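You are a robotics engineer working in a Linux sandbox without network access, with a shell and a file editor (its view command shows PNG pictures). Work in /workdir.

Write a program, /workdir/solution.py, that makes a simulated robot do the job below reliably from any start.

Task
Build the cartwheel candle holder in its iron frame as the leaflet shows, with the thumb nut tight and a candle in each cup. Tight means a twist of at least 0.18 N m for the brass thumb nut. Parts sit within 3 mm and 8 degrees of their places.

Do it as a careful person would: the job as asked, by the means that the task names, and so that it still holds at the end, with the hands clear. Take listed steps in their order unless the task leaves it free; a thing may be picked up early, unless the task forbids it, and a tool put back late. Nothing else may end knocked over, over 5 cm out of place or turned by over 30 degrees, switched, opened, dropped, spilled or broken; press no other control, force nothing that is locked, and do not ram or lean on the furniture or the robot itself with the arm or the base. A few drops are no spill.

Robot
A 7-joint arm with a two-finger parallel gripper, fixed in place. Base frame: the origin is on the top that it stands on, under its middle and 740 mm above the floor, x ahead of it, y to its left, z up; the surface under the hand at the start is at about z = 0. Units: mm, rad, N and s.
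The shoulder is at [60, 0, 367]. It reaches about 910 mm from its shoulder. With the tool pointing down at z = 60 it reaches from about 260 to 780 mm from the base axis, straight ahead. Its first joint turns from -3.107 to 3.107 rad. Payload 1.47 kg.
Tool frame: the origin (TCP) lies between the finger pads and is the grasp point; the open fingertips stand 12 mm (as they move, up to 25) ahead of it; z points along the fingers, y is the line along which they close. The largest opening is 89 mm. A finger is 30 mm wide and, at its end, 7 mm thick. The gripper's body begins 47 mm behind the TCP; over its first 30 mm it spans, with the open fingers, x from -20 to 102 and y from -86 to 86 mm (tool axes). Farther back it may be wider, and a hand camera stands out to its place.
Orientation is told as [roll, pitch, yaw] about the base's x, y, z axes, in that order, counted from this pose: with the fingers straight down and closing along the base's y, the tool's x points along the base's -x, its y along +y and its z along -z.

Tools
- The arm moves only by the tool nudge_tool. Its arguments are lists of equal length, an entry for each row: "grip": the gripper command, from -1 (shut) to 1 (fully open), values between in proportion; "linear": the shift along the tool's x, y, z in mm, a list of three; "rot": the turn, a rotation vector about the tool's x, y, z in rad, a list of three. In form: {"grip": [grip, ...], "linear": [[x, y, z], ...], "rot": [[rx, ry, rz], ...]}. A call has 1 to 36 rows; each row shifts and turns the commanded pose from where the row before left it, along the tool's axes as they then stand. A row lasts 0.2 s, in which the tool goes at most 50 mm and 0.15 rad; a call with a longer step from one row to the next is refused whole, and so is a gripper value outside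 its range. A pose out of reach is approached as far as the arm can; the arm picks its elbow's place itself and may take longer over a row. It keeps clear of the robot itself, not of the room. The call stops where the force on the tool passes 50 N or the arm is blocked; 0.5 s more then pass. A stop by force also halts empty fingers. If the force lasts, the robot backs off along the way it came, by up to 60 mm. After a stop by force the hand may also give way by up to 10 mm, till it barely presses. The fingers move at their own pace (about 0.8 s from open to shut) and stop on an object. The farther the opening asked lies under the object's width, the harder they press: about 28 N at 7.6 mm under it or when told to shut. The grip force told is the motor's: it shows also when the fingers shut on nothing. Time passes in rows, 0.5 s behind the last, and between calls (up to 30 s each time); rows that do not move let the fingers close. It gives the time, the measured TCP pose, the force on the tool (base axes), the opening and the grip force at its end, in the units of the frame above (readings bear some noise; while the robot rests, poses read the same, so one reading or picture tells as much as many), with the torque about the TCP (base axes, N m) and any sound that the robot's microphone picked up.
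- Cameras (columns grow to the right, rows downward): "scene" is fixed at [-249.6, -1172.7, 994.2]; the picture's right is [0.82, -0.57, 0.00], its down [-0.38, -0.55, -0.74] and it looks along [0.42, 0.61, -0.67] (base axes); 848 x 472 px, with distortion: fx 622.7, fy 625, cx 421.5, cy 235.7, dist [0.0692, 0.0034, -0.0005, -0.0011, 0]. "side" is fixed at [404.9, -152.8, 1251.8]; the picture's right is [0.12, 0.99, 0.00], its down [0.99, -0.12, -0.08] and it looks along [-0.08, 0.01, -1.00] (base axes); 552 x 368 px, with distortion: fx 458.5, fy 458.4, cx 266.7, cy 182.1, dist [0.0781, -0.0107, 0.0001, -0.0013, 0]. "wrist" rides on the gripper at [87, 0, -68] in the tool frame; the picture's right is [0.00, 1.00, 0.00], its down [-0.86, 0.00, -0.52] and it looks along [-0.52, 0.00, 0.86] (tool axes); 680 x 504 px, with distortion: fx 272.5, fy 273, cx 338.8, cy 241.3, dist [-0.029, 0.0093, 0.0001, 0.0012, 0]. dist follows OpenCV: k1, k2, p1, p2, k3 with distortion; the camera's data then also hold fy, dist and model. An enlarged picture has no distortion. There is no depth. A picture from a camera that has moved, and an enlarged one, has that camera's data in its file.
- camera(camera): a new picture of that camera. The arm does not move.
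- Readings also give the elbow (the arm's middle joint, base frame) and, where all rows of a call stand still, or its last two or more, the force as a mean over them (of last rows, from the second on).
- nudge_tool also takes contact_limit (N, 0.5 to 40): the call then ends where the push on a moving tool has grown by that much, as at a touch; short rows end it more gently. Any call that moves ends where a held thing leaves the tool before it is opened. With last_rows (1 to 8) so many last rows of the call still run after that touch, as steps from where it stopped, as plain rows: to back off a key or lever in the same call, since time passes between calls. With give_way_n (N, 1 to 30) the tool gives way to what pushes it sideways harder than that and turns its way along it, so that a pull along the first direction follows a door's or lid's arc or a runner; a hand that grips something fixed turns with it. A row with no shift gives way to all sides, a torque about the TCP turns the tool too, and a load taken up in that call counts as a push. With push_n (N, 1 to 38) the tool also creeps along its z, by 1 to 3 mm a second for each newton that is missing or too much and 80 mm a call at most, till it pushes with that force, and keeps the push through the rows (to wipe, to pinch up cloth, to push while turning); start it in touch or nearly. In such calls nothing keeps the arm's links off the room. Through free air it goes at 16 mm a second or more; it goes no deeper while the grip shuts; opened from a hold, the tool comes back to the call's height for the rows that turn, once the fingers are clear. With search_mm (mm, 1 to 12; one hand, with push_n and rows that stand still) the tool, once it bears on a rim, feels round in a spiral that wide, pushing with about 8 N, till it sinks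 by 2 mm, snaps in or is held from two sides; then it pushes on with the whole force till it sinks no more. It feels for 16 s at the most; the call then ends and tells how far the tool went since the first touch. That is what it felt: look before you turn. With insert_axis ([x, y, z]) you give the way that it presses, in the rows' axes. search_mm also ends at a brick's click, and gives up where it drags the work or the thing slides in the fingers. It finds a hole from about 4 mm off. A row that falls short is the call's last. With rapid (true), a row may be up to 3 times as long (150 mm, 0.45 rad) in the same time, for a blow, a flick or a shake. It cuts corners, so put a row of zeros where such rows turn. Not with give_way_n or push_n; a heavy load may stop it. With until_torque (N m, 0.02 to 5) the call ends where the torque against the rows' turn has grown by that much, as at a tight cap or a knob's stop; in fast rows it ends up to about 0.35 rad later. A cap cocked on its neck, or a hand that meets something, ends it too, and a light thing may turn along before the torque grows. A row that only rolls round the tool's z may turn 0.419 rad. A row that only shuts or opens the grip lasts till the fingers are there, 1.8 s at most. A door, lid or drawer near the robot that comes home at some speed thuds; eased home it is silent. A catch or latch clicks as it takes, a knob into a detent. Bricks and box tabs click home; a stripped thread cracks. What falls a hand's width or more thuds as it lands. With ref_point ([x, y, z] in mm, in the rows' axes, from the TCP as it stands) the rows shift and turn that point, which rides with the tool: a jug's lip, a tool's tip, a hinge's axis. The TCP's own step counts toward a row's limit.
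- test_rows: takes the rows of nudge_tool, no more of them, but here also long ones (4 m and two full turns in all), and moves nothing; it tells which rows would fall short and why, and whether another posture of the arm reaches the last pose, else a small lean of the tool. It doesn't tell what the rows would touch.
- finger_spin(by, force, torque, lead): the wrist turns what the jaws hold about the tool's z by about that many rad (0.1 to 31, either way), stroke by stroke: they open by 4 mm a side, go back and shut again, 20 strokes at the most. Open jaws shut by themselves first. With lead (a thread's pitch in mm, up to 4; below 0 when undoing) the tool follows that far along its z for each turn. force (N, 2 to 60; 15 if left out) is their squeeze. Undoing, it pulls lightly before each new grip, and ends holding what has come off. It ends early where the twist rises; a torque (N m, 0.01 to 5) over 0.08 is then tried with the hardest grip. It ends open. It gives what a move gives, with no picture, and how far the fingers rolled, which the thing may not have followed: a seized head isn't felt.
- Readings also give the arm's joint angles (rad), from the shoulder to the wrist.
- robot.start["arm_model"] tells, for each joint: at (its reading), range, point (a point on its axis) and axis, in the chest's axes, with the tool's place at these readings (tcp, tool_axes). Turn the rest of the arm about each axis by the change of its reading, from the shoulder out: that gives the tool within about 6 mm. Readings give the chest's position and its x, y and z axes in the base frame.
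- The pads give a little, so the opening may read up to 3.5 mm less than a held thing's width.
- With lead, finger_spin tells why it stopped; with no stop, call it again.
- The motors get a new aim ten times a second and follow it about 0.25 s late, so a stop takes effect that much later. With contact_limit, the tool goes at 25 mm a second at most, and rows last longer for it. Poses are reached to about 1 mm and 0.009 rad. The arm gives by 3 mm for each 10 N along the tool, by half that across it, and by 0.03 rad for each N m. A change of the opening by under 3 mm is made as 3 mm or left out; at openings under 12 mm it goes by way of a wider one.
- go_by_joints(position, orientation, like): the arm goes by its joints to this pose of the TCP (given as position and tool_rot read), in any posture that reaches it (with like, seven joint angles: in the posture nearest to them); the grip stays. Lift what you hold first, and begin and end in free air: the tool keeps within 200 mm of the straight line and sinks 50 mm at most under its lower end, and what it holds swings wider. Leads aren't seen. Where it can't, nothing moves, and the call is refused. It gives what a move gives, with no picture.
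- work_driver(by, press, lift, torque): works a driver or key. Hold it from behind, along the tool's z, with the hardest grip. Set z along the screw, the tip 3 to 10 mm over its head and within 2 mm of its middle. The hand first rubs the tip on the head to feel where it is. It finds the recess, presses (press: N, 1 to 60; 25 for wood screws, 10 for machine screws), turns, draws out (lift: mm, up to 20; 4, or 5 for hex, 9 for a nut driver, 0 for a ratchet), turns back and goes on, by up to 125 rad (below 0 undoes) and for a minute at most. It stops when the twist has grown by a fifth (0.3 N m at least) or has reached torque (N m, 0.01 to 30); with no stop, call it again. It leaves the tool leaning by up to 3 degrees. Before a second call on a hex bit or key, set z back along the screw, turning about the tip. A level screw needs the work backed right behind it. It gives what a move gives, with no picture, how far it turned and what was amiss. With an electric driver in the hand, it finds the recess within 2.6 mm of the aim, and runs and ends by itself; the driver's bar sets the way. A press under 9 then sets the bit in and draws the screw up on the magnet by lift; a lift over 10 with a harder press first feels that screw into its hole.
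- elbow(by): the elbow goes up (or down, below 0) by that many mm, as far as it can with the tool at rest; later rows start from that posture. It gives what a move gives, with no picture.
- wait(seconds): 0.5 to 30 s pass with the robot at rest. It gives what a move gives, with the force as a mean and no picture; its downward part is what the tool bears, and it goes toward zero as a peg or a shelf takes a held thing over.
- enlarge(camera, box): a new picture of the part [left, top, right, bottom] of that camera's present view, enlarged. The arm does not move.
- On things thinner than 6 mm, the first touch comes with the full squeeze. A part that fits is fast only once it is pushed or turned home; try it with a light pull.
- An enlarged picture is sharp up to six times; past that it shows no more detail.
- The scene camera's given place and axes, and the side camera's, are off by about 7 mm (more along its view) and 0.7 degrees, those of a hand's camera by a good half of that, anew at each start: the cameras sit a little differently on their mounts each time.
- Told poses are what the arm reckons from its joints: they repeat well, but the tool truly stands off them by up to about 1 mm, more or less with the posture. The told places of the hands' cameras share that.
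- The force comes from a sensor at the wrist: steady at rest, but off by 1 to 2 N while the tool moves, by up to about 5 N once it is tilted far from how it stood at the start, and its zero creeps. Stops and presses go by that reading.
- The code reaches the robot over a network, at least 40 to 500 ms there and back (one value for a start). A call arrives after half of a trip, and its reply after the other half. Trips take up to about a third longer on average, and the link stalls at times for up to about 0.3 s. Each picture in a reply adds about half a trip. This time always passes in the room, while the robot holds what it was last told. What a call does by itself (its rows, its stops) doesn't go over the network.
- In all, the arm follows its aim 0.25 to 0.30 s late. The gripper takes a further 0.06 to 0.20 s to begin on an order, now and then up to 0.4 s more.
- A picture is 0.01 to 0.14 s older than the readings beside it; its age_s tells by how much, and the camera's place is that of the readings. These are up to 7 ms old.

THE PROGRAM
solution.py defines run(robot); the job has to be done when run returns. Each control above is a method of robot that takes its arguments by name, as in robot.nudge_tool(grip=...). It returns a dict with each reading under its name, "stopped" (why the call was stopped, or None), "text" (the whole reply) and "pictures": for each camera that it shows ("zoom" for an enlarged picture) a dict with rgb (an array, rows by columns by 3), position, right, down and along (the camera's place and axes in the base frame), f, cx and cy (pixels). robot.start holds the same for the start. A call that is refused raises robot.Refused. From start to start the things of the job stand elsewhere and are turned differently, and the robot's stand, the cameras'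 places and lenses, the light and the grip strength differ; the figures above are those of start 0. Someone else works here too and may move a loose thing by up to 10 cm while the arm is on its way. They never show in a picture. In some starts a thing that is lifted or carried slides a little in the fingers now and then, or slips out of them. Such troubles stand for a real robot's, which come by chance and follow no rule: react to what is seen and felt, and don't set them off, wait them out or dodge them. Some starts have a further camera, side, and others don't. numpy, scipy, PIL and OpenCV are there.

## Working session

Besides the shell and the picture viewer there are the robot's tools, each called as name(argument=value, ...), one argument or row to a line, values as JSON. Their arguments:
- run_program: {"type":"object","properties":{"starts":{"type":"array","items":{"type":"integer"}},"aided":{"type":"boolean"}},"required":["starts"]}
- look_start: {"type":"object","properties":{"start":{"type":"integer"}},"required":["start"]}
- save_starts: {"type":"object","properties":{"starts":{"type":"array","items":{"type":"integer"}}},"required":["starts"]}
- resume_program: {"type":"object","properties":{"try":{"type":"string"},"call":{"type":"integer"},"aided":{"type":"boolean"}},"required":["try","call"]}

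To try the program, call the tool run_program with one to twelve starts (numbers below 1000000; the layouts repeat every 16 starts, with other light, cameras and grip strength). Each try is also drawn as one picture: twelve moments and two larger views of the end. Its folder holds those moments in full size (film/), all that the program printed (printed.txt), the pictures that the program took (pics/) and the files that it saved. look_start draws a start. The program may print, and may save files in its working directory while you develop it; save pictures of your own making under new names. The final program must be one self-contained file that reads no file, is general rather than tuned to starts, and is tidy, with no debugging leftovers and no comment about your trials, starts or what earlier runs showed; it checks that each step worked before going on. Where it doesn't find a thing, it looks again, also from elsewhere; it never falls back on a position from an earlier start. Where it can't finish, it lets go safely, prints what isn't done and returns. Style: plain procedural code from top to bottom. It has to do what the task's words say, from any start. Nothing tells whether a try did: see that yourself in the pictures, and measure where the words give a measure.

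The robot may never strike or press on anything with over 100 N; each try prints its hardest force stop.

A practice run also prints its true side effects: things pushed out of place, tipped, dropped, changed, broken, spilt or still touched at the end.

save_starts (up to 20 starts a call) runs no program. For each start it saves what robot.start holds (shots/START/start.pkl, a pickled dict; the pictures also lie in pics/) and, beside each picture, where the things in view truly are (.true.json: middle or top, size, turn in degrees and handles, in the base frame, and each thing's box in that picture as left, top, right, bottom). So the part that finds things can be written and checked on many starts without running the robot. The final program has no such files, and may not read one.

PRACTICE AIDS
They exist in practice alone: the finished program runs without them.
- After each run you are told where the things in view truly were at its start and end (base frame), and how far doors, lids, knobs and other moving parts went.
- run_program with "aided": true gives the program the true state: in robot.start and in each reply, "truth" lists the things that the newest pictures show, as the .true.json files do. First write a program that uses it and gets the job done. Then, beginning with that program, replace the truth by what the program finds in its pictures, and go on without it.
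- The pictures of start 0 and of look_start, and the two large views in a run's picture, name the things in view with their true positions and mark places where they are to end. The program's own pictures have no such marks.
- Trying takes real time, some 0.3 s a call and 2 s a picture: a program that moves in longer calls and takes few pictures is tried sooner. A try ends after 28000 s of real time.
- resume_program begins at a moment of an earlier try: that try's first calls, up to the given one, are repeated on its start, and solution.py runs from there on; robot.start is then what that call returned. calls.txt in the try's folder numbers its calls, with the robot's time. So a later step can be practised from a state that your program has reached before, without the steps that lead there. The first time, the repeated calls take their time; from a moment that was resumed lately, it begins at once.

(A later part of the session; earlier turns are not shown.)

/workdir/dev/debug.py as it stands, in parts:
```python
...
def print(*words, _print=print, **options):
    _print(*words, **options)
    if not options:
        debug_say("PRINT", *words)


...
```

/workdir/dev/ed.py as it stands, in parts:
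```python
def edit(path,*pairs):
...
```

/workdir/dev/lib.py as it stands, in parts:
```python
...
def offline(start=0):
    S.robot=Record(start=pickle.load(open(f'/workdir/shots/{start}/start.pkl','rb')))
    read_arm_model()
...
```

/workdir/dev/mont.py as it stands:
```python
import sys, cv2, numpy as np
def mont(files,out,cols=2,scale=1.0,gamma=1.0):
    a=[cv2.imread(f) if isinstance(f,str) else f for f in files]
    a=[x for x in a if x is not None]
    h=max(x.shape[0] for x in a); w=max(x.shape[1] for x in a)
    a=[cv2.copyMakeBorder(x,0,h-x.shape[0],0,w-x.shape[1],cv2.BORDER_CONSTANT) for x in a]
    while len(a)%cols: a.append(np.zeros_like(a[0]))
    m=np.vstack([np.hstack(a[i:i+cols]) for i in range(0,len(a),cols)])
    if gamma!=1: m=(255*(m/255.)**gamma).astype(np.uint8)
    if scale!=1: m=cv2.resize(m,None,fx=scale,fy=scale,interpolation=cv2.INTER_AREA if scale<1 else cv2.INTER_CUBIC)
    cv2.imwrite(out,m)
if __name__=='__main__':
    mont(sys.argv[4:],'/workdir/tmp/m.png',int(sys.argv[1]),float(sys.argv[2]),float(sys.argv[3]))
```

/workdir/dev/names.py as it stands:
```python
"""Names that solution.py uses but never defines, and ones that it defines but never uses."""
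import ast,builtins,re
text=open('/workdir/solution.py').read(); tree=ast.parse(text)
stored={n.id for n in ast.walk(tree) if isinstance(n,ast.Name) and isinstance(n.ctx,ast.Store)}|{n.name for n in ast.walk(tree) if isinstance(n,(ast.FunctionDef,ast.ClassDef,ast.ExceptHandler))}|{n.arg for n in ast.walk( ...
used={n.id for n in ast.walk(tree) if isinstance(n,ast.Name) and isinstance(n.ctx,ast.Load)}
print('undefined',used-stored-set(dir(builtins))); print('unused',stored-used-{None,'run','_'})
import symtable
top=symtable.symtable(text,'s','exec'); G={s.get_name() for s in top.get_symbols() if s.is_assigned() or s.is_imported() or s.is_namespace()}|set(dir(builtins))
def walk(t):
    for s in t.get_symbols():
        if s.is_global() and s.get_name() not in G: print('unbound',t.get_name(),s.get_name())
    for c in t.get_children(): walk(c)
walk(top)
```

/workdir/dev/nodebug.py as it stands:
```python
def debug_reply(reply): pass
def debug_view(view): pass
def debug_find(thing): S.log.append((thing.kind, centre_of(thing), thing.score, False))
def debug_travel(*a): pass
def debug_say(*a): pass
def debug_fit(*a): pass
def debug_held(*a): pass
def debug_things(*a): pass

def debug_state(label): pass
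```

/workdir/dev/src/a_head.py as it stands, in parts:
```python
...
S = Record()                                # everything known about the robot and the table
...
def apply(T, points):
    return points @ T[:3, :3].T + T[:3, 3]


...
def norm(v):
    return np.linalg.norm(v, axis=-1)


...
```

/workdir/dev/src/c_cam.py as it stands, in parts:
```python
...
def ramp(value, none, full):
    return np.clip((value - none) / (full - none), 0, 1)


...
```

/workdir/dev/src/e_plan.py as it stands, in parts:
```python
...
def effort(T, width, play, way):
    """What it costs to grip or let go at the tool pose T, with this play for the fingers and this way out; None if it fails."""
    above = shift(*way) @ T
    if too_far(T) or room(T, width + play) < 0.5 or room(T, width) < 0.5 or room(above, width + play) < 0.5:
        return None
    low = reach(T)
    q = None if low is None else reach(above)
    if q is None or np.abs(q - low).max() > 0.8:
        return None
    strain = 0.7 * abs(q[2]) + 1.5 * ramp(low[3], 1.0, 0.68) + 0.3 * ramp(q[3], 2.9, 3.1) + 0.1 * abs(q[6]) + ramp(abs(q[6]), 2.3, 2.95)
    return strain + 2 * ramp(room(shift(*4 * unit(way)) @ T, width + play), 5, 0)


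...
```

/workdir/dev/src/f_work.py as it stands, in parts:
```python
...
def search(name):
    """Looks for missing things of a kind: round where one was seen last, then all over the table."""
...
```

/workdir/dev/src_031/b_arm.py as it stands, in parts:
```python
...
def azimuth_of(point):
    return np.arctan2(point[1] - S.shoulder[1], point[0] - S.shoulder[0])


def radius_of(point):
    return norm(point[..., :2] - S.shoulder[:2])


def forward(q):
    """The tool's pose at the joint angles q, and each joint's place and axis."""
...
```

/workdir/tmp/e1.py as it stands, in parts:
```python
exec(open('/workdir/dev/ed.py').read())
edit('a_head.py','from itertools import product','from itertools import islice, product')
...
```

```bash
cd /workdir && grep -B9 -A4 "PRINT Trying" runs/042_start37/log.txt | grep -v " try " | cut -c1-220;  echo; grep -B5 -A3 "PRINT Trying" runs/042_start32/log.txt | grep -v " try " | cut -c1-180
```

```text
 550.3 c256 p69 cpu124    fit seated spoke [ 223.75 -160.9    32.35] yaw 2.68 score 0.87 p 69
 555.3 c257 p69 cpu124    travel 18 to [ 381.38 -314.78  500.  ] off [-0.08 -0.62 -0.2 ] 0.0 q [-0.77 -0.07 -0.    1.62 -0.    1.59 -0.  ] is [ 0.73 -0.33 -1.25  1.61 -0.31  1.64  0.25]
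 558.6 c259 p69 cpu127 grip washer [447.93 197.71   6.5 ] cost 0.31 play 18 [ 0.   -0.    0.05]
 567.1 c260 p69 cpu127    travel 24 to [447.96 197.71 134.66] off [-0.16 -0.31  0.74] 0.0 q [ 0.47  0.24 -0.    2.38 -0.    0.52 -0.05] is [-0.11  0.28  0.56  2.37 -0.28  0.55  0.15]
 567.1 c261 p70 cpu127    fit far0 washer [447.93 197.71   6.5 ] yaw 0.0 score 0.9 p 70
 567.1 c261 p70 cpu127    fit far washer [448.24 197.46   6.5 ] yaw 0.0 score 0.96 p 70
 567.1 c261 p70 cpu128 grip washer [448.24 197.46   6.5 ] cost 0.31 play 18 [ 0.   -0.    0.05]
 569.5 c263 p71 cpu128    fit near washer [448.52 197.2    6.5 ] yaw 0.0 score 0.97 p 71
 574.0 c266 p71 cpu128 gap 11.9 off [ 0.55 -0.1  -0.66] share 0.94
 574.0 c266 p71 cpu128 PRINT Trying again, because the fingers did not close well on the washer.
 580.1 c268 p71 cpu128    travel 18 to [445.84 171.49 398.55] off [1.26 0.21 0.55] 0.0 q [ 0.33 -0.23  0.    2.09  0.17  1.24 -1.39] is [-0.34 -0.27  0.59  2.08  0.33  1.29 -1.52]
 585.9 c270 p72 cpu128    travel 24 to [433.14 217.97 398.55] off [ 0.06  0.03 -0.15] 0.0 q [ 0.61 -0.19 -0.    2.06 -0.17  1.24  1.39] is [-0.78 -0.59  1.12  2.04  0.39  1.31  0.93]
 589.5 c272 p73 cpu129    travel 12 to [389.93 290.91 194.83] off [-0.53 -0.21  0.57] 0.01 q [ 0.78  0.09 -0.    2.37 -0.27  0.65  1.51] is [-0.96 -0.52  1.73  2.35  0.55  0.73  0.91]
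 594.1 c274 p74 cpu129    travel 18 to [397.35 297.59 500.  ] off [0.35 0.51 0.4 ] 0.0 q [ 0.72 -0.07 -0.    1.62 -0.    1.59 -0.  ] is [-0.47 -0.14  1.09  1.61  0.13  1.6  -0.1 ]
--
 851.3 c397 p91 cpu178 down (0, 0) [-0.86  0.05 -0.56] [0.2 0.  1.8]
 852.7 c398 p91 cpu178    stopped: stopped in row 4: the force on the tool changed by as much as was asked; the commanded pos
 852.7 c398 p91 cpu178 pressed cup seat [-0.96  0.2  -0.55] tool [-0.93 -0.31] facing 0.86 f 1.7
 852.7 c399 p92 cpu179 held 0.9 [-0.02  0.04 -0.08] [-0.97  2.57 -0.9 ] gap 28.8
 852.7 c399 p92 cpu179 rest [-0.97  0.07 -0.48] [-0.44 -3.55  1.61]
 856.1 c403 p93 cpu179 frame 0.65 [-0.27  0.02  1.51] [-1.7  -3.33  0.11]
 856.1 c403 p93 cpu179 seated? 0.83 0.92 [-0.71  0.03 -0.58] 0.0
 856.1 c403 p93 cpu179    fit seated cup [ 410.04 -185.     44.42] yaw 0.84 score 0.86 p 93
 856.1 c403 p93 cpu188 grip cup [ 404.71 -666.83   16.81] cost 1.57 play 18 [ 0.01 -0.3   0.05]
 856.1 c403 p93 cpu198 PRINT Trying again, because there is no free way.
 876.6 c404 p93 cpu207 grip cup [ 404.71 -666.83   16.81] cost 1.57 play 18 [ 0.01 -0.3   0.05]
 876.6 c404 p93 cpu214 PRINT Trying again, because there is no free way.
 913.6 c408 p93 cpu233 grip cup [ 404.71 -666.83   16.81] cost 1.76 play 18 [ 0.09 -0.29  0.31]
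 927.9 c410 p94 cpu233    fit far0 cup [ 404.71 -666.83   16.81] yaw 0.0 score 0.75 p 94
 927.9 c410 p94 cpu233    fit far cup [ 403.47 -667.3    15.89] yaw 0.0 score 0.87 p 94
 927.9 c410 p94 cpu236 grip cup [ 403.47 -667.3    15.89] cost 1.72 play 18 [ 0.09 -0.29  0.31]

 560.1 c250 p69 cpu116 grip washer [498.08 196.86   6.5 ] cost 0.33 play 18 [ 0.  -0.   0.1]
 569.9 c252 p70 cpu116    fit far0 washer [498.08 196.86   6.5 ] yaw 0.0 score 0.82 p 70
 569.9 c252 p70 cpu116    fit far washer [497.33 196.84   6.5 ] yaw 0.0 score 0.93 p 70
 569.9 c252 p70 cpu117 grip washer [497.33 196.84   6.5 ] cost 0.33 play 18 [ 0.  -0.   0.1]
 572.7 c254 p71 cpu117 near 0.0 0.01
 572.7 c254 p71 cpu117 PRINT Trying again, because the washer is no longer where it was.
--
 939.7 c423 p99 cpu189    fit seated cup [ 451.85 -176.71   45.39] yaw 0.96 score 0.82 p 99
 939.7 c423 p99 cpu194 grip cup [ 506.3  -434.27   15.68] cost 1.64 play 18 [ 0.04 -0.07  0.54]
 950.0 c425 p100 cpu194    fit far0 cup [ 506.3  -434.27   15.68] yaw 2.9 score 0.75 p 100
 950.0 c425 p100 cpu195 gone cup [ 507.46 -435.48   15.51] 0.4
 950.0 c425 p100 cpu197    find cup [ 508.75 -435.54   15.15] 0.85 tilt 0.68
 950.0 c425 p100 cpu197 PRINT Trying again, because the cup is no longer where it was.
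 954.2 c426 p100 cpu209 grip cup [ 508.75 -435.54   15.15] cost 2.45 play 18 [-0.09  0.16 -2.61]
 973.1 c427 p100 cpu209    travel 30 to [ 521.31 -438.48  147.63] off [0.49 0.58 0.07] 0.0 q [-0.73  0.91 -0.    1.17 -0.09  1.21  2.68] is [-0.36  1.02 -0.64  1.16  0.47  1.27  2.
 973.1 c428 p101 cpu209    fit far0 cup [ 508.75 -435.54   15.15] yaw -0.23 score 0.85 p 101
 973.1 c428 p101 cpu210    fit far cup [ 507.13 -435.27   14.97] yaw -0.27 score 0.44 p 101
 973.1 c428 p101 cpu212 grip cup [ 507.13 -435.27   14.97] cost 2.55 play 18 [-0.08  0.16 -2.65]
 977.2 c429 p101 cpu212    travel 1 to [ 519.56 -438.74   87.45] off [-0.26  0.04 -0.35] 0.01 q [-0.73  1.01 -0.    1.18 -0.09  1.11  2.72] is [-0.37  1.11 -0.62  1.17  0.5   1.18 
 977.2 c430 p102 cpu212 near 0.27 0.24
 977.2 c430 p102 cpu212 PRINT Trying again, because the cup is no longer where it was.
 985.8 c432 p102 cpu212    travel 28 to [ 385.4  -310.73  500.  ] off [ 0.2  -0.37 -0.1 ] 0.0 q [-0.76 -0.07 -0.    1.62  0.    1.59 -0.  ] is [-0.26 -0.07 -0.48  1.62 -0.03  1.59 
 998.5 c437 p103 cpu212    travel 24 to [ 517.97 -407.87  389.28] off [-0.37 -0.13 -0.38] 0.0 q [-0.67  0.45 -0.    1.29 -0.15  1.36  1.33] is [-0.26  0.5  -0.59  1.29  0.13  1.36 
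1002.6 c439 p104 cpu213    travel 10 to [ 532.01 -390.79  190.44] off [-0.21  0.39 -0.44] 0.0 q [-0.64  0.61 -0.    1.61 -0.19  0.91  1.57] is [-0.21  0.68 -0.54  1.61  0.23  0.92 
```

```bash
cd /workdir && cat > tmp/t32.py <<'EOF'
import re,glob,numpy as np
exec(open('/workdir/dev/lib.py').read()); offline(0)
print(S.arm.limits)
rows=[]
for f in sorted(glob.glob('runs/0[2-4]*/log.txt')):
    for l in open(f):
        m=re.search(r'travel \d+ to \[(.*?)\] off \[(.*?)\] (\S+) q \[(.*?)\] is \[(.*?)\]',l)
        if m:
            g,off,q,r=[np.array(m.group(i).split(),float) for i in (1,2,4,5)]
            T=forward(q)[0]; w=apply(T,-247*Z)
            rows.append((norm(w-S.shoulder),radius_of(w),norm(off),q,r,f[5:16],g))
rows.sort(key=lambda r:r[0])
print(len(rows))
for r in rows[:45]: print('%.0f %.0f off %.0f'%r[:3],r[3],r[4],r[5],r[6].round())
print('big swing')
for r in rows[45:]:
    if abs(r[3][2])>1.0 or r[2]>8: print('%.0f %.0f off %.0f'%r[:3],r[3],r[4],r[5],r[6].round())
EOF
python3 tmp/t32.py | cut -c1-190 | head -110; grep -A16 "c529 p113" runs/042_start47/log.txt | head -0; awk '$1>1390' runs/042_start47/log.txt | grep -v " try " | head -24 | cut -c1-220
```

```text
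[[-2.95  2.95]
 [-1.92  1.96]
 [-2.95  2.95]
 [ 0.68  3.06]
 [-2.95  2.95]
 [-1.56  3.01]
 [-2.95  2.95]]
1400
118 115 off 119 [-0.26 -0.62  0.35  3.05 -2.42 -0.25 -0.59] [-0.29 -0.4   0.69  3.03  1.05  0.03  2.6 ] 027_start5/ [275.  57. 174.]
142 141 off 1 [ 0.96 -0.44 -1.22  2.99 -2.55  0.22 -0.95] [ 0.56 -0.24 -0.48  2.92 -3.02  0.12 -0.07] 027_start5/ [325.  55. 138.]
154 151 off 97 [-2.09  0.28  1.65  2.95  2.29 -0.25 -0.17] [ 0.06 -2.01 -1.22  3.16 -1.16  1.92  2.69] 042_start47 [191. -91.  91.]
154 151 off 90 [-2.11  0.56  1.72  3.06  1.8  -0.48  0.36] [ 0.08 -2.02 -1.28  3.16 -1.21  1.93  2.71] 042_start47 [192. -91.  92.]
155 151 off 115 [-0.11 -0.45 -0.18  2.97  2.2  -0.23  1.11] [-1.56 -1.66  0.72  3.02  1.14  1.47  2.2 ] 033_start12 [ 278. -155.  186.]
156 151 off 38 [-0.1  -0.45 -0.19  2.97  2.19 -0.23  1.12] [-0.4  -0.4   0.16  3.07  1.34 -0.05  2.03] 033_start12 [ 278. -155.  186.]
156 151 off 116 [-0.1  -0.45 -0.19  2.97  2.19 -0.23  1.12] [-1.54 -1.64  0.71  3.02  1.12  1.44  2.2 ] 033_start12 [ 278. -155.  186.]
156 151 off 45 [-0.1  -0.45 -0.19  2.97  2.19 -0.23  1.12] [-0.77 -0.41  0.55  3.01  1.57  0.09  1.86] 033_start12 [ 278. -155.  186.]
156 151 off 116 [-0.1  -0.45 -0.19  2.97  2.19 -0.23  1.12] [-1.56 -1.65  0.72  3.02  1.13  1.46  2.19] 033_start12 [ 278. -155.  186.]
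156 152 off 83 [-0.1  -0.45 -0.19  2.97  2.18 -0.23  1.13] [ 2.91  0.38 -2.94  3.04  1.4  -0.03  1.97] 033_start12 [ 278. -156.  186.]
158 154 off 23 [-0.05 -0.45 -0.19  2.99  2.08 -0.24  1.27] [-1.01 -0.61  0.62  3.06  0.96  0.41  2.39] 033_start12 [ 281. -152.  186.]
160 156 off 513 [-2.05  0.35  1.66  2.97  2.12 -0.3  -0.18] [-1.02  0.85 -0.41  1.39  0.34  1.08 -0.2 ] 032_start15 [193. -89.  90.]
161 158 off 80 [-1.86  0.58  1.6   3.04  1.76 -0.59 -1.82] [ 0.23 -2.02 -1.32  3.16 -1.31  2.01  0.48] 042_start47 [192. -90.  90.]
165 145 off 1 [-1.44 -1.59  2.05  3.05 -0.54 -1.45 -1.6 ] [ 0.64  0.1  -0.36  2.9  -2.9   0.4  -0.17] 027_start5/ [325.  57.  78.]
180 75 off 26 [ 0.77 -1.82  0.03  3.05 -0.49  2.   -1.52] [ 1.5  -1.82 -0.29  2.95 -0.73  2.36 -0.9 ] 031_start15 [177. -57. 315.]
180 75 off 28 [ 0.77 -1.82  0.03  3.05 -0.49  2.   -1.52] [ 0.57 -1.7  -0.01  3.06 -0.52  1.78 -1.63] 031_start15 [177. -57. 315.]
180 75 off 43 [-2.34 -1.82 -0.03  3.05  0.49  1.99  1.52] [-0.41 -2.01 -0.58  2.94 -0.62  1.78  2.7 ] 031_start15 [ 116. -118.  315.]
180 75 off 66 [-2.35 -1.82 -0.03  3.05  0.49  1.99  1.52] [-0.42 -2.02 -0.68  2.97 -0.74  1.72  2.34] 031_start15 [ 116. -117.  315.]
181 175 off 71 [ 1.16  0.12 -0.7   2.91 -2.11 -0.07 -0.9 ] [ 1.59 -1.57 -1.39  3.16 -1.48  1.54 -1.88] 038_start40 [201. 137.  75.]
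182 73 off 28 [ 0.78 -1.82  0.03  3.04 -0.49  2.   -1.51] [ 0.52 -1.7   0.01  3.06 -0.49  1.76 -1.68] 031_start15 [177. -56. 315.]
183 176 off 1 [ 1.16  0.03 -0.21  2.86  2.48  0.24 -0.92] [ 0.58  0.04  0.36  2.86  2.48  0.23 -0.94] 036_start13 [228. 215.  92.]
203 201 off 2 [ 0.37 -1.45 -1.35  3.06 -1.26  1.5  -1.88] [ 0.02 -0.84 -0.89  3.12 -0.78  0.92 -2.22] 042_start37 [216. -87. 147.]
203 170 off 1 [-1.72 -1.41  0.6   2.99  0.82  1.97  0.51] [-0.4  -1.38 -0.6   3.09 -0.1   1.4   1.59] 031_start15 [214. -40. 261.]
203 170 off 1 [ 1.73 -1.19  0.01  3.05 -0.36  1.59 -0.83] [ 2.66 -1.54 -0.72  2.95 -0.76  2.16 -0.09] 038_start39 [132. 111. 258.]
204 199 off 0 [ 0.11 -1.07  0.96  3.06  1.4   1.31  1.06] [ 1.54 -0.91 -1.02  3.16 -0.54  0.52  2.22] 030_start11 [143. 243. 191.]
206 204 off 2 [-1.34 -1.33  1.32  3.06  1.11  1.41  1.92] [-0.44 -0.65 -0.04  3.15 -0.16  0.83  2.8 ] 032_start15 [197. -88. 149.]
207 204 off 1 [-1.47 -0.96  1.61  3.06  1.31  1.01  1.87] [-0.39 -0.26 -0.21  3.16 -0.41  0.43  2.91] 042_start47 [195. -89.  92.]
208 206 off 1 [ 1.79 -1.12 -1.25  3.06 -1.22  1.14 -0.03] [ 0.83 -0.59  0.18  3.16  0.19  0.57 -0.93] 039_start58 [184. 168. 147.]
210 206 off 1 [-1.27 -0.62  0.48  3.06  1.22  0.67  1.3 ] [-0.49 -0.66 -0.57  3.16  0.24  0.3   1.92] 033_start12 [ 268. -183.  186.]
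210 208 off 0 [ 0.17 -1.15 -1.22  3.06 -1.    1.28 -2.09] [-0.54 -0.65 -0.2   3.14 -0.09  0.84 -2.73] 042_start47 [194. -92. 149.]
211 209 off 1 [-1.12 -0.86  0.94  3.04  1.33  1.21  0.85] [-0.47 -0.58  0.27  3.08  0.99  0.75  1.05] 027_start5/ [306.   7. 174.]
211 208 off 2 [-1.18 -0.58  0.39  3.06  1.18  0.61  1.33] [-0.5  -0.63 -0.47  3.15  0.43  0.3   1.81] 033_start12 [ 271. -183.  186.]
212 208 off 1 [-0.51 -0.03  0.16  3.01  1.34  0.17  0.86] [ 0.76 -0.2  -1.75  3.11 -0.68 -0.01  2.22] 029_start7/ [ 256. -108.   84.]
217 216 off 1 [ 1.72 -0.78 -1.04  3.06 -0.98  0.83  0.07] [ 0.79 -0.55  0.31  3.12  0.29  0.57 -0.74] 039_start56 [180. 179. 146.]
219 216 off 0 [-0.89 -0.52  0.03  3.06  0.98  0.47  1.41] [ 1.41  0.77 -2.24  3.    1.4   0.97  1.17] 033_start12 [ 269. -194.  186.]
219 213 off 6 [-0.83 -0.46 -0.09  3.05 -0.95  0.11 -2.09] [-1.06 -0.47  0.62  3.07  0.81  0.04  2.9 ] 031_start14 [ 293. -225.  202.]
220 218 off 1 [ 0.45 -0.74 -0.99  3.06 -0.92  0.79 -0.08] [-0.17 -0.52 -0.12  3.12 -0.12  0.55 -0.6 ] 042_start32 [271. -53. 147.]
221 192 off 0 [-1.94 -1.24  0.63  2.94  0.73  1.87  0.29] [-0.43 -1.35 -0.79  3.01 -0.29  1.46  1.51] 038_start39 [185. -82. 258.]
224 216 off 1 [-0.34 -0.47 -0.12  3.05 -0.83  0.11 -2.27] [ 0.31 -0.62 -0.83  2.97 -1.39  0.44 -1.89] 030_start8/ [ 371. -100.  207.]
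228 161 off 1 [ 1.96 -1.26  0.01  2.95 -0.44  1.64 -1.16] [ 1.2  -1.52  0.59  2.98  0.12  1.51 -1.86] 036_start13 [115. 149. 311.]
229 161 off 0 [ 1.93 -1.26  0.01  2.95 -0.45  1.63 -1.19] [ 1.21 -1.49  0.56  2.98  0.09  1.49 -1.83] 031_start13 [118. 151. 311.]
231 229 off 0 [ 0.1  -0.29  0.09  2.94 -1.3   0.07 -1.67] [ 0.32 -0.07  0.5   2.77  1.86 -0.33  2.02] 030_start11 [376. 112. 183.]
232 228 off 1 [-0.05 -0.1  -0.37  3.06 -0.56  0.36 -0.29] [-0.74 -0.1   0.41  3.07 -0.31  0.33 -0.45] 024_start5/ [238. -77.  84.]
233 231 off 2 [ 0.03 -0.51 -0.56  3.06 -0.5   0.58 -0.09] [-0.55 -0.46  0.26  3.08  0.22  0.52 -0.55] 042_start36 [276. -84. 149.]
233 231 off 1 [ 1.76 -0.21 -1.07  3.06 -0.53  0.32 -2.35] [ 0.72 -0.12  0.25  3.07  0.27  0.3  -2.86] 039_start58 [186. 167.  91.]
big swing
233 226 off 174 [-0.35 -0.09  0.01  3.05 -0.62  0.54 -0.28] [-0.42  0.06  0.61  2.76  0.02  0.66  0.07] 031_start15 [201. -88.  85.]
235 171 off 91 [ 1.93 -1.2   0.01  2.94 -0.44  1.57 -1.17] [ 3.06  0.53 -2.    2.28 -2.99 -1.09  1.53] 038_start40 [111. 161. 307.]
235 171 off 85 [ 1.93 -1.2   0.01  2.94 -0.44  1.57 -1.17] [ 3.06  0.84 -2.48  2.53 -2.73 -1.1   0.93] 038_start40 [111. 162. 308.]
235 171 off 23 [ 1.93 -1.2   0.01  2.94 -0.44  1.57 -1.17] [ 0.37 -1.02  0.78  2.66 -2.83 -1.03  0.83] 038_start40 [111. 161. 307.]
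235 171 off 22 [ 1.93 -1.2   0.01  2.94 -0.44  1.57 -1.17] [ 0.39 -0.99  0.79  2.65 -2.85 -1.03  0.87] 038_start40 [111. 161. 307.]
253 250 off 147 [-0.4  -0.01  0.01  3.   -0.39  0.22 -0.57] [-0.07  0.01  0.32  2.94  0.06  0.28  0.18] 031_start12 [279. -82.  82.]
256 254 off 45 [ 0.95 -0.08 -0.    2.98  0.52  0.48  0.41] [ 0.12 -0.19  0.72  2.89  0.55  0.69  0.31] 031_start13 [162. 180.  93.]
256 242 off 77 [ 2.82 -0.66 -0.    2.97  0.22  0.91  1.1 ] [ 1.62  1.64  1.96  2.33 -1.    2.07  1.43] 033_start12 [-165.   40.  209.]
257 256 off 317 [ 0.52 -0.08 -0.    3.    0.02  0.22  0.34] [ 0.56  0.26  0.84  2.54 -0.45  0.46  0.48] 030_start10 [282. 126.  99.]
259 256 off 167 [ 1.01  0.02 -0.    2.99  0.    0.12  0.26] [ 0.43  0.39  0.67  2.42 -0.56  0.47  0.56] 030_start10 [196. 218.  83.]
267 263 off 407 [ 0.87  0.09  0.    2.96  0.    0.09 -1.51] [-0.16  0.3  -0.24  2.53  0.21  0.33 -1.28] 031_start13 [230. 201.  74.]
269 268 off 501 [ 0.6  -0.05  0.    2.96 -0.02  0.23  0.07] [ 1.18  0.6   0.71  2.06 -0.6   0.7   0.01] 031_start13 [281. 152. 101.]
275 274 off 121 [ 0.58 -0.03  0.    2.94 -0.01  0.24  0.07] [ 0.74 -0.14  0.31  2.94  0.12  0.33 -0.11] 030_start8/ [290. 149. 100.]
278 277 off 379 [ 0.57 -0.04 -0.    2.93  0.01  0.25  0.3 ] [ 0.87  0.34  0.75  2.43 -0.48  0.51  0.38] 030_start8/ [291. 148. 101.]
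281 167 off 71 [ 0.45 -1.5  -0.52  2.75 -0.72  1.78 -1.88] [-0.41 -1.75 -0.4   2.96 -0.48  1.6   3.06] 031_start15 [ 221. -134.  351.]
283 270 off 67 [ 2.88 -0.53 -0.    2.88  0.16  0.94  0.68] [ 1.76  1.78  1.89  2.38 -1.31  2.3   1.55] 033_start12 [-175.   36.  209.]
283 280 off 419 [ 0.15  0.08  0.    2.91  0.    0.15 -0.11] [ 0.52  0.2   0.97  2.64 -0.41  0.42 -2.07] 038_start38 [337.  42.  81.]
284 283 off 605 [ 0.55 -0.01 -0.    2.91  0.    0.25  1.33] [ 1.24  1.1   0.73  1.18 -0.72  1.11  0.37] 039_start56 [300. 146. 100.]
286 184 off 67 [ 1.02 -1.12  0.    2.81 -0.15  1.35 -2.09] [ 3.05  0.53 -1.98  2.27 -3.   -1.1   1.67] 038_start40 [197. 161. 342.]
288 278 off 115 [-0.77 -0.4   0.19  2.89  0.21  0.46  2.9 ] [-1.56 -1.66  0.72  3.02  1.14  1.47  2.2 ] 033_start12 [ 326. -183.  200.]
293 282 off 52 [ 2.81 -0.47 -0.    2.85  0.14  0.88 -2.52] [ 1.57  1.88  2.01  2.43 -1.12  2.18  0.69] 033_start12 [-186.   63.  204.]
297 294 off 230 [0.34 0.15 0.   2.86 0.02 0.13 1.12] [ 0.39  0.31 -0.64  2.6   0.58  0.34  0.97] 030_start8/ [340.  97.  74.]
298 298 off 215 [-0.7   0.03  0.    2.86 -0.02  0.26  0.06] [-1.97 -0.26  2.    2.64  0.56  0.46 -0.24] 027_start5/ [ 288. -192.  100.]
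298 298 off 471 [-0.7   0.02  0.    2.86 -0.01  0.26  0.04] [-0.28  0.15  1.07  2.59 -0.28  0.5   0.33] 024_start5/ [ 288. -192.  101.]
300 287 off 285 [ 2.95 -0.47  0.02  2.82  0.09  0.97  0.3 ] [ 0.71  0.21  1.5   2.42 -0.53  1.19  0.77] 033_start12 [-181.   28.  209.]
307 208 off 11 [ 0.89 -1.    0.    2.75 -0.14  1.28  0.93] [-0.35 -0.61  0.76  2.35 -2.75 -1.15  3.03] 038_start40 [231. 163. 347.]
307 208 off 9 [ 0.89 -1.    0.    2.75 -0.14  1.28  0.93] [-0.33 -0.62  0.74  2.37 -2.75 -1.15  3.05] 038_start40 [231. 163. 347.]
314 304 off 36 [ 2.93 -0.38 -0.    2.78  0.07  0.89 -2.88] [ 1.57  1.88  2.01  2.43 -1.12  2.18  0.68] 033_start12 [-204.   46.  204.]
316 315 off 36 [-0.77  0.07 -0.    2.8   0.    0.28  0.83] [-0.74 -0.01  0.07  2.8   0.    0.36  0.77] 031_start14 [ 288. -220.  100.]
319 318 off 96 [-0.77  0.08  0.    2.79  0.01  0.27  0.03] [-0.62 -0.02  0.16  2.91  0.01  0.25  0.  ] 031_start14 [ 288. -220.   99.]
337 297 off 51 [ 1.64 -0.57  0.    2.63 -0.4   1.38 -0.84] [ 3.05  0.53 -1.98  2.27 -3.   -1.1   1.67] 038_start40 [132. 240. 307.]
337 297 off 105 [ 1.64 -0.57  0.    2.63 -0.4   1.38 -0.84] [ 3.06  0.84 -2.48  2.53 -2.73 -1.1   0.93] 038_start40 [132. 240. 308.]
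337 297 off 53 [ 1.64 -0.57  0.    2.63 -0.4   1.37 -0.84] [ 0.39 -0.65  0.9   2.5  -3.05 -0.99  1.38] 038_start40 [132. 240. 307.]
342 342 off 538 [-0.59  0.13 -0.    2.71 -0.04  0.3  -0.03] [ 0.48  0.15  0.61  2.62 -0.22  0.41  0.61] 041_start44 [ 344. -190.  101.]
342 342 off 380 [-0.6   0.13 -0.    2.71 -0.02  0.3  -0.11] [-0.19  0.46  0.44  2.06 -0.31  0.67  0.18] 024_start4/ [ 344. -193.  101.]
342 342 off 178 [-0.6   0.12  0.    2.71  0.01  0.3  -0.13] [-0.22 -0.01  0.13  2.7   0.02  0.45 -0.08] 024_start4/ [ 343. -194.  102.]
342 342 off 283 [-0.62  0.12 -0.    2.71 -0.01  0.31 -0.09] [ 0.23  0.19 -0.08  2.52  0.05  0.43 -0.15] 030_start11 [ 337. -199.  101.]
342 342 off 211 [-0.67  0.13 -0.    2.71 -0.01  0.3   0.84] [-0.15  0.13  0.07  2.6  -0.02  0.41  0.5 ] 029_start7/ [ 328. -211.  100.]
343 342 off 538 [-0.62  0.13 -0.    2.71 -0.01  0.31  0.95] [ 0.15 -0.02  1.14  2.79  0.05  0.36 -0.12] 030_start11 [ 338. -199.  101.]
345 345 off 62 [-0.59  0.13 -0.    2.7  -0.01  0.31 -0.1 ] [-1.24  0.13  0.77  2.65 -0.24  0.41  0.09] 031_start12 [ 345. -191.  100.]
345 345 off 413 [-0.59  0.13  0.    2.7   0.    0.31  0.94] [ 1.26  0.12 -0.58  2.65  0.18  0.4   0.45] 031_start12 [ 345. -193.  101.]
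347 344 off 62 [-0.57  0.24  0.    2.69  0.02  0.2  -1.08] [-0.94  0.3   0.22  2.54 -0.22  0.32 -0.89] 031_start14 [ 350. -187.   74.]
352 346 off 213 [-0.56  0.19 -0.    2.65 -0.01  0.9  -0.  ] [-0.47  0.45 -0.32  2.09  0.17  1.   -1.3 ] 031_start14 [ 234. -112.   94.]
365 365 off 625 [-0.69  0.18  0.    2.63  0.01  0.33  0.07] [-0.07  0.76  1.04  2.11 -0.93  0.84  0.51] 030_start9/ [ 342. -233.  100.]
368 368 off 575 [-0.69  0.18  0.    2.62  0.    0.34  0.08] [-1.56 -0.54  2.36  2.18  0.63  0.66 -0.58] 030_start9/ [ 342. -233.  100.]
368 368 off 322 [-0.69  0.19  0.    2.62  0.    0.34  0.87] [-0.12  0.13  0.32  2.62 -0.09  0.41  0.62] 030_start9/ [ 344. -233.  101.]
371 299 off 91 [ 1.04 -0.61  0.    2.53 -0.16  1.3  -1.  ] [ 0.33 -0.63  0.92  2.48 -3.05 -1.    1.4 ] 038_start40 [232. 223. 341.]
385 383 off 313 [-0.55  0.28  0.    2.56  0.01  0.29  1.01] [ 0.32  0.17  0.02  2.74 -0.02  0.23  0.86] 031_start15 [ 386. -200.   82.]
391 390 off 386 [ 0.67  0.27 -0.    2.54 -0.02  0.33 -0.12] [-0.04  0.7   0.09  1.59 -0.09  0.85  0.11] 031_start13 [366. 244.  90.]
393 392 off 148 [ 0.67  0.28 -0.    2.53 -0.01  0.33  0.13] [ 0.21  0.21  0.28  2.22 -0.09  0.72  0.18] 031_start13 [367. 244.  89.]
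399 397 off 239 [-0.54  0.32  0.    2.51  0.    0.32  1.04] [-0.56  0.2   0.6   2.66 -0.34  0.34  1.06] 024_start1/ [ 400. -203.   80.]
401 398 off 72 [-2.95 -0.01 -0.    2.45 -0.18  1.16 -0.23] [ 1.57  1.88  2.01  2.43 -1.12  2.18  0.69] 033_start12 [-229.  -20.  194.]
411 409 off 15 [2.87 0.03 0.   2.41 0.12 1.18 0.17] [ 1.76  1.78  1.89  2.38 -1.31  2.3   1.54] 033_start12 [-231.   57.  194.]
413 410 off 41 [-0.63  0.37  0.    2.46  0.    0.32 -0.18] [-0.81  0.39  0.11  2.36 -0.1   0.4  -0.25] 029_start7/ [ 392. -240.   73.]
415 413 off 288 [-0.57  0.37  0.    2.45  0.02  0.31 -0.11] [-1.    0.41 -0.22  2.34  0.23  0.41 -1.46] 031_start12 [ 407. -223.   73.]
415 413 off 301 [-0.61  0.37  0.    2.45  0.01  0.32 -0.1 ] [-0.85  0.56 -0.4   2.12  0.4   0.54 -1.56] 041_start43 [ 398. -234.   73.]
1421.7 c542 p118 cpu437 examined cup [ 190.09 -429.39   17.6 ] axis [0. 0. 1.] 0.8 0.66
1421.7 c542 p118 cpu437    fit examined cup [ 190.09 -429.39   17.6 ] yaw -1.61 score 0.8 p 118
1421.7 c542 p118 cpu463 grip cup [ 190.09 -429.39   17.6 ] cost 2.52 play 18 [-0.   -0.   -0.07]
1457.6 c544 p119 cpu463    fit far0 cup [ 190.09 -429.39   17.6 ] yaw -1.61 score 0.8 p 119
1457.6 c544 p119 cpu463    fit far cup [ 190.42 -429.31   16.48] yaw -1.61 score 0.79 p 119
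1457.6 c544 p119 cpu470 grip cup [ 190.42 -429.31   16.48] cost 2.96 play 18 [-0.01 -0.2  -0.07]
1466.6 c546 p120 cpu474 rival 0.81 0.87 [0. 0. 1.] is 0.81 0.88 [0. 0. 1.]
1466.6 c546 p120 cpu475    fit near cup [ 190.28 -429.6    17.16] yaw -1.61 score 0.82 p 120
1475.6 c549 p120 cpu475 gap 28.1 off [ 0.39 -0.03 -0.06] share 0.94
1490.7 c552 p120 cpu477    travel 36 to [194.68 -89.29  92.  ] off [-1.48 -0.21 -0.1 ] 0.0 q [-1.47 -0.96  1.61  3.06  1.31  1.01  1.87] is [-0.39 -0.26 -0.21  3.16 -0.41  0.43  2.91]
1490.7 c554 p122 cpu478 held 0.79 [ 0.25 -0.16 -0.08] [-2.33 -0.06 -1.16] gap 28.1
1490.7 c554 p122 cpu479 frame 0.65 [-0.86 -1.17 -0.14] [ 3.5  -5.29  6.59]
1490.7 c554 p122 cpu479 support [-0.85 -0.6   0.5 ] [-3.71  3.16 -6.88]
1490.7 c554 p122 cpu479    fit hover cup [190.29 -89.7   64.38] yaw 2.92 score 0.82 p 122
1493.8 c555 p122 cpu479 astray 2.13 left [-0.85 -0.2   0.19] [ 4.51 -0.9  -1.2 ]
1495.9 c556 p122 cpu479    stopped: stopped in row 7: the force on the tool changed by as much as was asked; the commanded pos
1495.9 c556 p122 cpu479 down (0, 0) [-0.45  0.2  10.69] [ 1.5 -0.7 -0.8]
1498.6 c558 p122 cpu479    stopped: stopped in row 4: the force on the tool changed by as much as was asked; the commanded pos
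1498.6 c558 p122 cpu479 down [1. 0.] [-0.25  0.2  10.19] [ 2.9 -0.5  0.4]
1500.9 c560 p122 cpu479    stopped: stopped in row 4: the force on the tool changed by as much as was asked; the commanded pos
1500.9 c560 p122 cpu479 down [0. 1.] [-0.95 -1.1  10.89] [ 1.8 -0.3  0.2]
1504.5 c562 p122 cpu479    stopped: stopped in row 9: the force on the tool changed by as much as was asked; the commanded pos
1504.5 c562 p122 cpu479 down [-1.  0.] [ 1.65 -0.1  -0.41] [ 1.6 -0.7 -0.8]
1505.9 c563 p122 cpu479    stopped: stopped in row 3: the force on the tool changed by as much as was asked; the commanded pos
```

```bash
cd /workdir && grep -n "too_far\|247" dev/src/*.py; grep -A3 "examined" runs/042_start37/log.txt | grep -v " try " | cut -c1-150 | head; grep -A1 "examined" runs/042_start32/log.txt | grep -v " try " | cut -c1-150 | head
```

```text
dev/src/b_arm.py:33:def too_far(T):
dev/src/b_arm.py:34:    return norm(apply(T, -247 * Z) - S.shoulder) > 722
dev/src/b_arm.py:40:    if too_far(T):
dev/src/b_arm.py:43:        q = np.array([azimuth_of(apply(T, -247 * Z)) - 0.7 * swing, 0.1, swing, 1.7, 0, 1.3, 0])
dev/src/e_plan.py:226:    if too_far(T) or room(T, width + play) < 0.5 or room(T, width) < 0.5 or room(above, width + play) < 0.5:
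dev/src/f_work.py:30:        eye, cramped = (T @ S.mount)[:3, 3], ramp(radius_of(apply(T, -247 * Z)), 300, 180)
 612.4 c281 p76 cpu138 examined washer [426.62 264.88   6.5 ] axis [0. 0. 1.] 0.88 0.96
 612.4 c281 p76 cpu138    fit examined washer [426.62 264.88   6.5 ] yaw -0.72 score 0.88 p 76
 612.4 c281 p76 cpu140 grip washer [426.62 264.88   6.5 ] cost 0.3 play 18 [ 0.   -0.   -0.03]
 630.1 c283 p77 cpu141    fit far0 washer [426.62 264.88   6.5 ] yaw -0.72 score 0.88 p 77
 630.1 c283 p77 cpu141    fit far washer [427.17 264.97   6.5 ] yaw -0.72 score 0.94 p 77
 604.3 c266 p76 cpu128 examined washer [450.46 127.17   7.23] axis [ 0. -0.  1.] 0.81 0.89
 604.3 c266 p76 cpu128    fit examined washer [450.46 127.17   7.23] yaw 2.84 score 0.81 p 76
 604.3 c266 p76 cpu129 grip washer [450.46 127.17   7.23] cost 0.35 play 18 [ 0.    0.   -0.09]
--
1009.7 c444 p107 cpu227 examined cup [ 507.28 -434.98   18.14] axis [0. 0. 1.] 0.8 0.69
1009.7 c444 p107 cpu227    fit examined cup [ 507.28 -434.98   18.14] yaw -0.21 score 0.8 p 107
1009.7 c444 p107 cpu236 grip cup [ 507.28 -434.98   18.14] cost 1.57 play 18 [-0.03  0.1   0.3 ]
```

```bash
cd /workdir && python3 - <<'EOF'
exec(open('/workdir/dev/ed.py').read())
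edit('b_arm.py',
'''def too_far(T):
    return norm(apply(T, -247 * Z) - S.shoulder) > 722
''','''def wrist_of(T):
    return apply(T, -247 * Z)


def stretch(T):
    return norm(wrist_of(T) - S.shoulder)


def out_of_reach(T):
    return not 178 < stretch(T) < 722
''',
'''    if too_far(T):''','''    if out_of_reach(T):''',
'''azimuth_of(apply(T, -247 * Z))''','''azimuth_of(wrist_of(T))''')
edit('e_plan.py',
'''    if too_far(T) or room''','''    if out_of_reach(T) or room''',
'''    strain = 0.7 * abs(q[2]) + 1.5 * ramp(low[3], 1.0, 0.68) + 0.3 * ramp(q[3], 2.9, 3.1) + 0.1 * abs(q[6]) + ramp(abs(q[6]), 2.3, 2.95)
    return strain + 2 * ramp''','''    elbow = 0.7 * abs(q[2]) + 1.5 * ramp(low[3], 1.0, 0.68) + 0.3 * ramp(q[3], 2.9, 3.1) + 8 * ramp(stretch(above), 215, 185)
    wrist = 0.1 * abs(q[6]) + ramp(abs(q[6]), 2.3, 2.95)
    return elbow + wrist + 2 * ramp''')
edit('f_work.py','ramp(radius_of(apply(T, -247 * Z)), 300, 180)','ramp(radius_of(wrist_of(T)), 300, 180)')
EOF
python3 dev/build.py dev; python3 dev/names.py
```

```text
2027 lines
undefined set()
unused {'debug_load', 'debug_overlay'}
```

run_program(
  starts=[33,34,35,63],
)

```text
start 33: the program ran to its end; ended at 1104 s after 487 calls; force stops 0; side effects: none; picture: runs/043_start33/film.png
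truly, at the start (base frame, mm): iron wheel frame middle [274.0, -201.0, 32.0], turned -1.0 degrees; curved rim piece middle [299.0, 5.0, 13.0], turned 92.0 degrees; brass candle cup middle [20.0, -236.0, 18.0], turned -173.0 degrees; beeswax candle middle [380.0, -435.0, 56.0], turned -90.0 degrees; curved rim piece middle [250.0, 81.0, 13.0], turned 90.0 degrees; brass candle cup middle [452.0, -458.0, 18.0], turned 150.0 degrees; beeswax candle middle [380.0, -515.0, 56.0], turned -90.0 degrees; curved rim piece middle [243.0, 194.0, 13.0], turned 104.0 degrees; brass candle cup middle [227.0, -661.0, 18.0], turned 50.0 degrees; beeswax candle middle [380.0, -595.0, 56.0], turned -90.0 degrees; slotted wheel hub middle [465.0, 229.0, 13.0], turned -34.0 degrees; wheel spoke middle [-12.0, -332.0, 8.0], turned 167.0 degrees; wheel spoke middle [375.0, -378.0, 8.0], turned 7.0 degrees; wheel spoke middle [366.0, -732.0, 8.0], turned 101.0 degrees; wheel spoke middle [141.0, -442.0, 8.0], turned 3.0 degrees; wheel spoke middle [246.0, -440.0, 8.0], turned 102.0 degrees
truly, at the end (base frame, mm): iron wheel frame middle [273.0, -202.0, 32.0], turned -1.0 degrees; curved rim piece middle [222.0, -288.0, 26.0], turned -120.0 degrees; brass candle cup middle [211.0, -92.0, 45.0], turned -100.0 degrees; beeswax candle middle [211.0, -92.0, 94.0], turned 149.0 degrees; curved rim piece middle [224.0, -115.0, 26.0], turned 119.0 degrees; brass candle cup middle [400.0, -204.0, 45.0], turned 149.0 degrees; beeswax candle middle [401.0, -203.0, 94.0], turned -60.0 degrees; curved rim piece middle [373.0, -203.0, 26.0], turned -1.0 degrees; brass candle cup middle [209.0, -311.0, 45.0], turned 65.0 degrees; beeswax candle middle [209.0, -311.0, 94.0], turned -89.0 degrees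; slotted wheel hub middle [273.0, -202.0, 26.0], turned -62.0 degrees; wheel spoke middle [213.0, -166.0, 32.0], turned 150.0 degrees; wheel spoke middle [335.0, -168.0, 32.0], turned -151.0 degrees; wheel spoke middle [333.0, -239.0, 32.0], turned 150.0 degrees; wheel spoke middle [274.0, -132.0, 32.0], turned -90.0 degrees; wheel spoke middle [212.0, -237.0, 32.0], turned -150.0 degrees
The nut took a twist of 0.34 N m.
The candle holder is built, with the nut tight and a candle in each cup.

start 34: the program ran to its end; ended at 1189 s after 526 calls; force stops 0; side effects: none; picture: runs/043_start34/film.png
truly, at the start (base frame, mm): iron wheel frame middle [310.0, -200.0, 32.0], turned 0.0 degrees; curved rim piece middle [300.0, 14.0, 13.0], turned 90.0 degrees; brass candle cup middle [305.0, -392.0, 18.0], turned 148.0 degrees; beeswax candle middle [430.0, -435.0, 56.0], turned -90.0 degrees; curved rim piece middle [300.0, 82.0, 13.0], turned 90.0 degrees; brass candle cup middle [537.0, -491.0, 18.0], turned -142.0 degrees; beeswax candle middle [430.0, -515.0, 56.0], turned -90.0 degrees; curved rim piece middle [300.0, 150.0, 13.0], turned 90.0 degrees; brass candle cup middle [316.0, -577.0, 17.0], turned 96.0 degrees; beeswax candle middle [430.0, -595.0, 56.0], turned -90.0 degrees; slotted wheel hub middle [170.0, 324.0, 13.0], turned -109.0 degrees; wheel spoke middle [68.0, -261.0, 8.0], turned 12.0 degrees; wheel spoke middle [219.0, -441.0, 8.0], turned 113.0 degrees; wheel spoke middle [222.0, -706.0, 8.0], turned 80.0 degrees; wheel spoke middle [154.0, -533.0, 8.0], turned -14.0 degrees; wheel spoke middle [58.0, -554.0, 8.0], turned -78.0 degrees
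truly, at the end (base frame, mm): iron wheel frame middle [310.0, -200.0, 32.0], turned 0.0 degrees; curved rim piece middle [260.0, -113.0, 26.0], turned 120.0 degrees; brass candle cup middle [436.0, -200.0, 45.0], turned 102.0 degrees; beeswax candle middle [248.0, -90.0, 94.0], turned -75.0 degrees; curved rim piece middle [261.0, -286.0, 26.0], turned -120.0 degrees; brass candle cup middle [248.0, -310.0, 45.0], turned -157.0 degrees; beeswax candle middle [436.0, -200.0, 94.0], turned -61.0 degrees; curved rim piece middle [410.0, -200.0, 26.0], turned 0.0 degrees; brass candle cup middle [248.0, -90.0, 45.0], turned 74.0 degrees; beeswax candle middle [248.0, -310.0, 94.0], turned -89.0 degrees; slotted wheel hub middle [310.0, -200.0, 26.0], turned 120.0 degrees; wheel spoke middle [371.0, -164.0, 32.0], turned -150.0 degrees; wheel spoke middle [249.0, -235.0, 32.0], turned -149.0 degrees; wheel spoke middle [310.0, -129.0, 32.0], turned 90.0 degrees; wheel spoke middle [310.0, -271.0, 32.0], turned -90.0 degrees; wheel spoke middle [249.0, -164.0, 32.0], turned -31.0 degrees
The nut took a twist of 0.30 N m.
Trying again, because the cup is no longer where it was.
The candle holder is built, with the nut tight and a candle in each cup.

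start 35: the program ran to its end; ended at 1196 s after 515 calls; force stops 0; side effects: none; picture: runs/043_start35/film.png
truly, at the start (base frame, mm): iron wheel frame middle [317.0, -270.0, 32.0], turned 0.0 degrees; curved rim piece middle [266.0, -42.0, 13.0], turned 88.0 degrees; brass candle cup middle [621.0, -524.0, 18.0], turned -124.0 degrees; beeswax candle middle [430.0, -485.0, 56.0], turned -90.0 degrees; curved rim piece middle [300.0, 31.0, 13.0], turned 90.0 degrees; brass candle cup middle [317.0, -546.0, 17.0], turned 101.0 degrees; beeswax candle middle [430.0, -565.0, 56.0], turned -90.0 degrees; curved rim piece middle [300.0, 99.0, 13.0], turned 90.0 degrees; brass candle cup middle [612.0, -420.0, 18.0], turned 75.0 degrees; beeswax candle middle [430.0, -645.0, 56.0], turned -90.0 degrees; slotted wheel hub middle [114.0, 235.0, 13.0], turned -93.0 degrees; wheel spoke middle [95.0, -377.0, 8.0], turned 72.0 degrees; wheel spoke middle [199.0, -480.0, 8.0], turned -4.0 degrees; wheel spoke middle [134.0, -534.0, 8.0], turned -12.0 degrees; wheel spoke middle [214.0, -589.0, 8.0], turned -1.0 degrees; wheel spoke middle [197.0, -787.0, 8.0], turned -80.0 degrees
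truly, at the end (base frame, mm): iron wheel frame middle [317.0, -270.0, 32.0], turned 0.0 degrees; curved rim piece middle [268.0, -357.0, 26.0], turned -120.0 degrees; brass candle cup middle [255.0, -380.0, 45.0], turned -135.0 degrees; beeswax candle middle [444.0, -270.0, 94.0], turned -60.0 degrees; curved rim piece middle [269.0, -184.0, 26.0], turned 120.0 degrees; brass candle cup middle [444.0, -270.0, 45.0], turned 45.0 degrees; beeswax candle middle [256.0, -162.0, 94.0], turned -75.0 degrees; curved rim piece middle [417.0, -270.0, 26.0], turned 0.0 degrees; brass candle cup middle [256.0, -161.0, 45.0], turned 165.0 degrees; beeswax candle middle [255.0, -380.0, 94.0], turned -89.0 degrees; slotted wheel hub middle [317.0, -270.0, 26.0], turned 57.0 degrees; wheel spoke middle [256.0, -305.0, 32.0], turned -149.0 degrees; wheel spoke middle [379.0, -235.0, 32.0], turned 31.0 degrees; wheel spoke middle [378.0, -306.0, 32.0], turned -29.0 degrees; wheel spoke middle [318.0, -200.0, 32.0], turned -90.0 degrees; wheel spoke middle [317.0, -341.0, 32.0], turned -89.0 degrees
The nut took a twist of 0.24 N m.
The candle holder is built, with the nut tight and a candle in each cup.

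start 63: the program ran to its end; ended at 1351 s after 505 calls; force stops 0; side effects: none; picture: runs/043_start63/film.png
truly, at the start (base frame, mm): iron wheel frame middle [260.0, -200.0, 32.0], turned 0.0 degrees; curved rim piece middle [287.0, 3.0, 13.0], turned 89.0 degrees; brass candle cup middle [221.0, -599.0, 18.0], turned 132.0 degrees; beeswax candle middle [380.0, -435.0, 56.0], turned -90.0 degrees; curved rim piece middle [250.0, 81.0, 13.0], turned 90.0 degrees; brass candle cup middle [276.0, -781.0, 18.0], turned -121.0 degrees; beeswax candle middle [380.0, -515.0, 56.0], turned -90.0 degrees; curved rim piece middle [250.0, 149.0, 13.0], turned 90.0 degrees; brass candle cup middle [516.0, -494.0, 18.0], turned 112.0 degrees; beeswax candle middle [380.0, -595.0, 56.0], turned -90.0 degrees; slotted wheel hub middle [448.0, 213.0, 13.0], turned 98.0 degrees; wheel spoke middle [192.0, -414.0, 8.0], turned 178.0 degrees; wheel spoke middle [56.0, -301.0, 8.0], turned 90.0 degrees; wheel spoke middle [207.0, -511.0, 8.0], turned 7.0 degrees; wheel spoke middle [-32.0, -419.0, 8.0], turned -119.0 degrees; wheel spoke middle [42.0, -586.0, 8.0], turned -175.0 degrees
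truly, at the end (base frame, mm): iron wheel frame middle [256.0, -196.0, 32.0], turned 0.0 degrees; curved rim piece middle [206.0, -283.0, 26.0], turned -120.0 degrees; brass candle cup middle [194.0, -88.0, 45.0], turned -153.0 degrees; beeswax candle middle [194.0, -88.0, 94.0], turned 152.0 degrees; curved rim piece middle [207.0, -110.0, 26.0], turned 120.0 degrees; brass candle cup middle [382.0, -196.0, 45.0], turned -76.0 degrees; beeswax candle middle [382.0, -196.0, 94.0], turned -60.0 degrees; curved rim piece middle [356.0, -196.0, 26.0], turned 0.0 degrees; brass candle cup middle [193.0, -306.0, 45.0], turned 126.0 degrees; beeswax candle middle [194.0, -306.0, 94.0], turned -92.0 degrees; slotted wheel hub middle [256.0, -197.0, 26.0], turned 0.0 degrees; wheel spoke middle [195.0, -232.0, 32.0], turned -150.0 degrees; wheel spoke middle [196.0, -161.0, 32.0], turned 150.0 degrees; wheel spoke middle [317.0, -161.0, 32.0], turned 30.0 degrees; wheel spoke middle [256.0, -126.0, 32.0], turned -91.0 degrees; wheel spoke middle [256.0, -267.0, 32.0], turned -90.0 degrees
The nut took a twist of 0.25 N m.
The candle holder is built, with the nut tight and a candle in each cup.
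```

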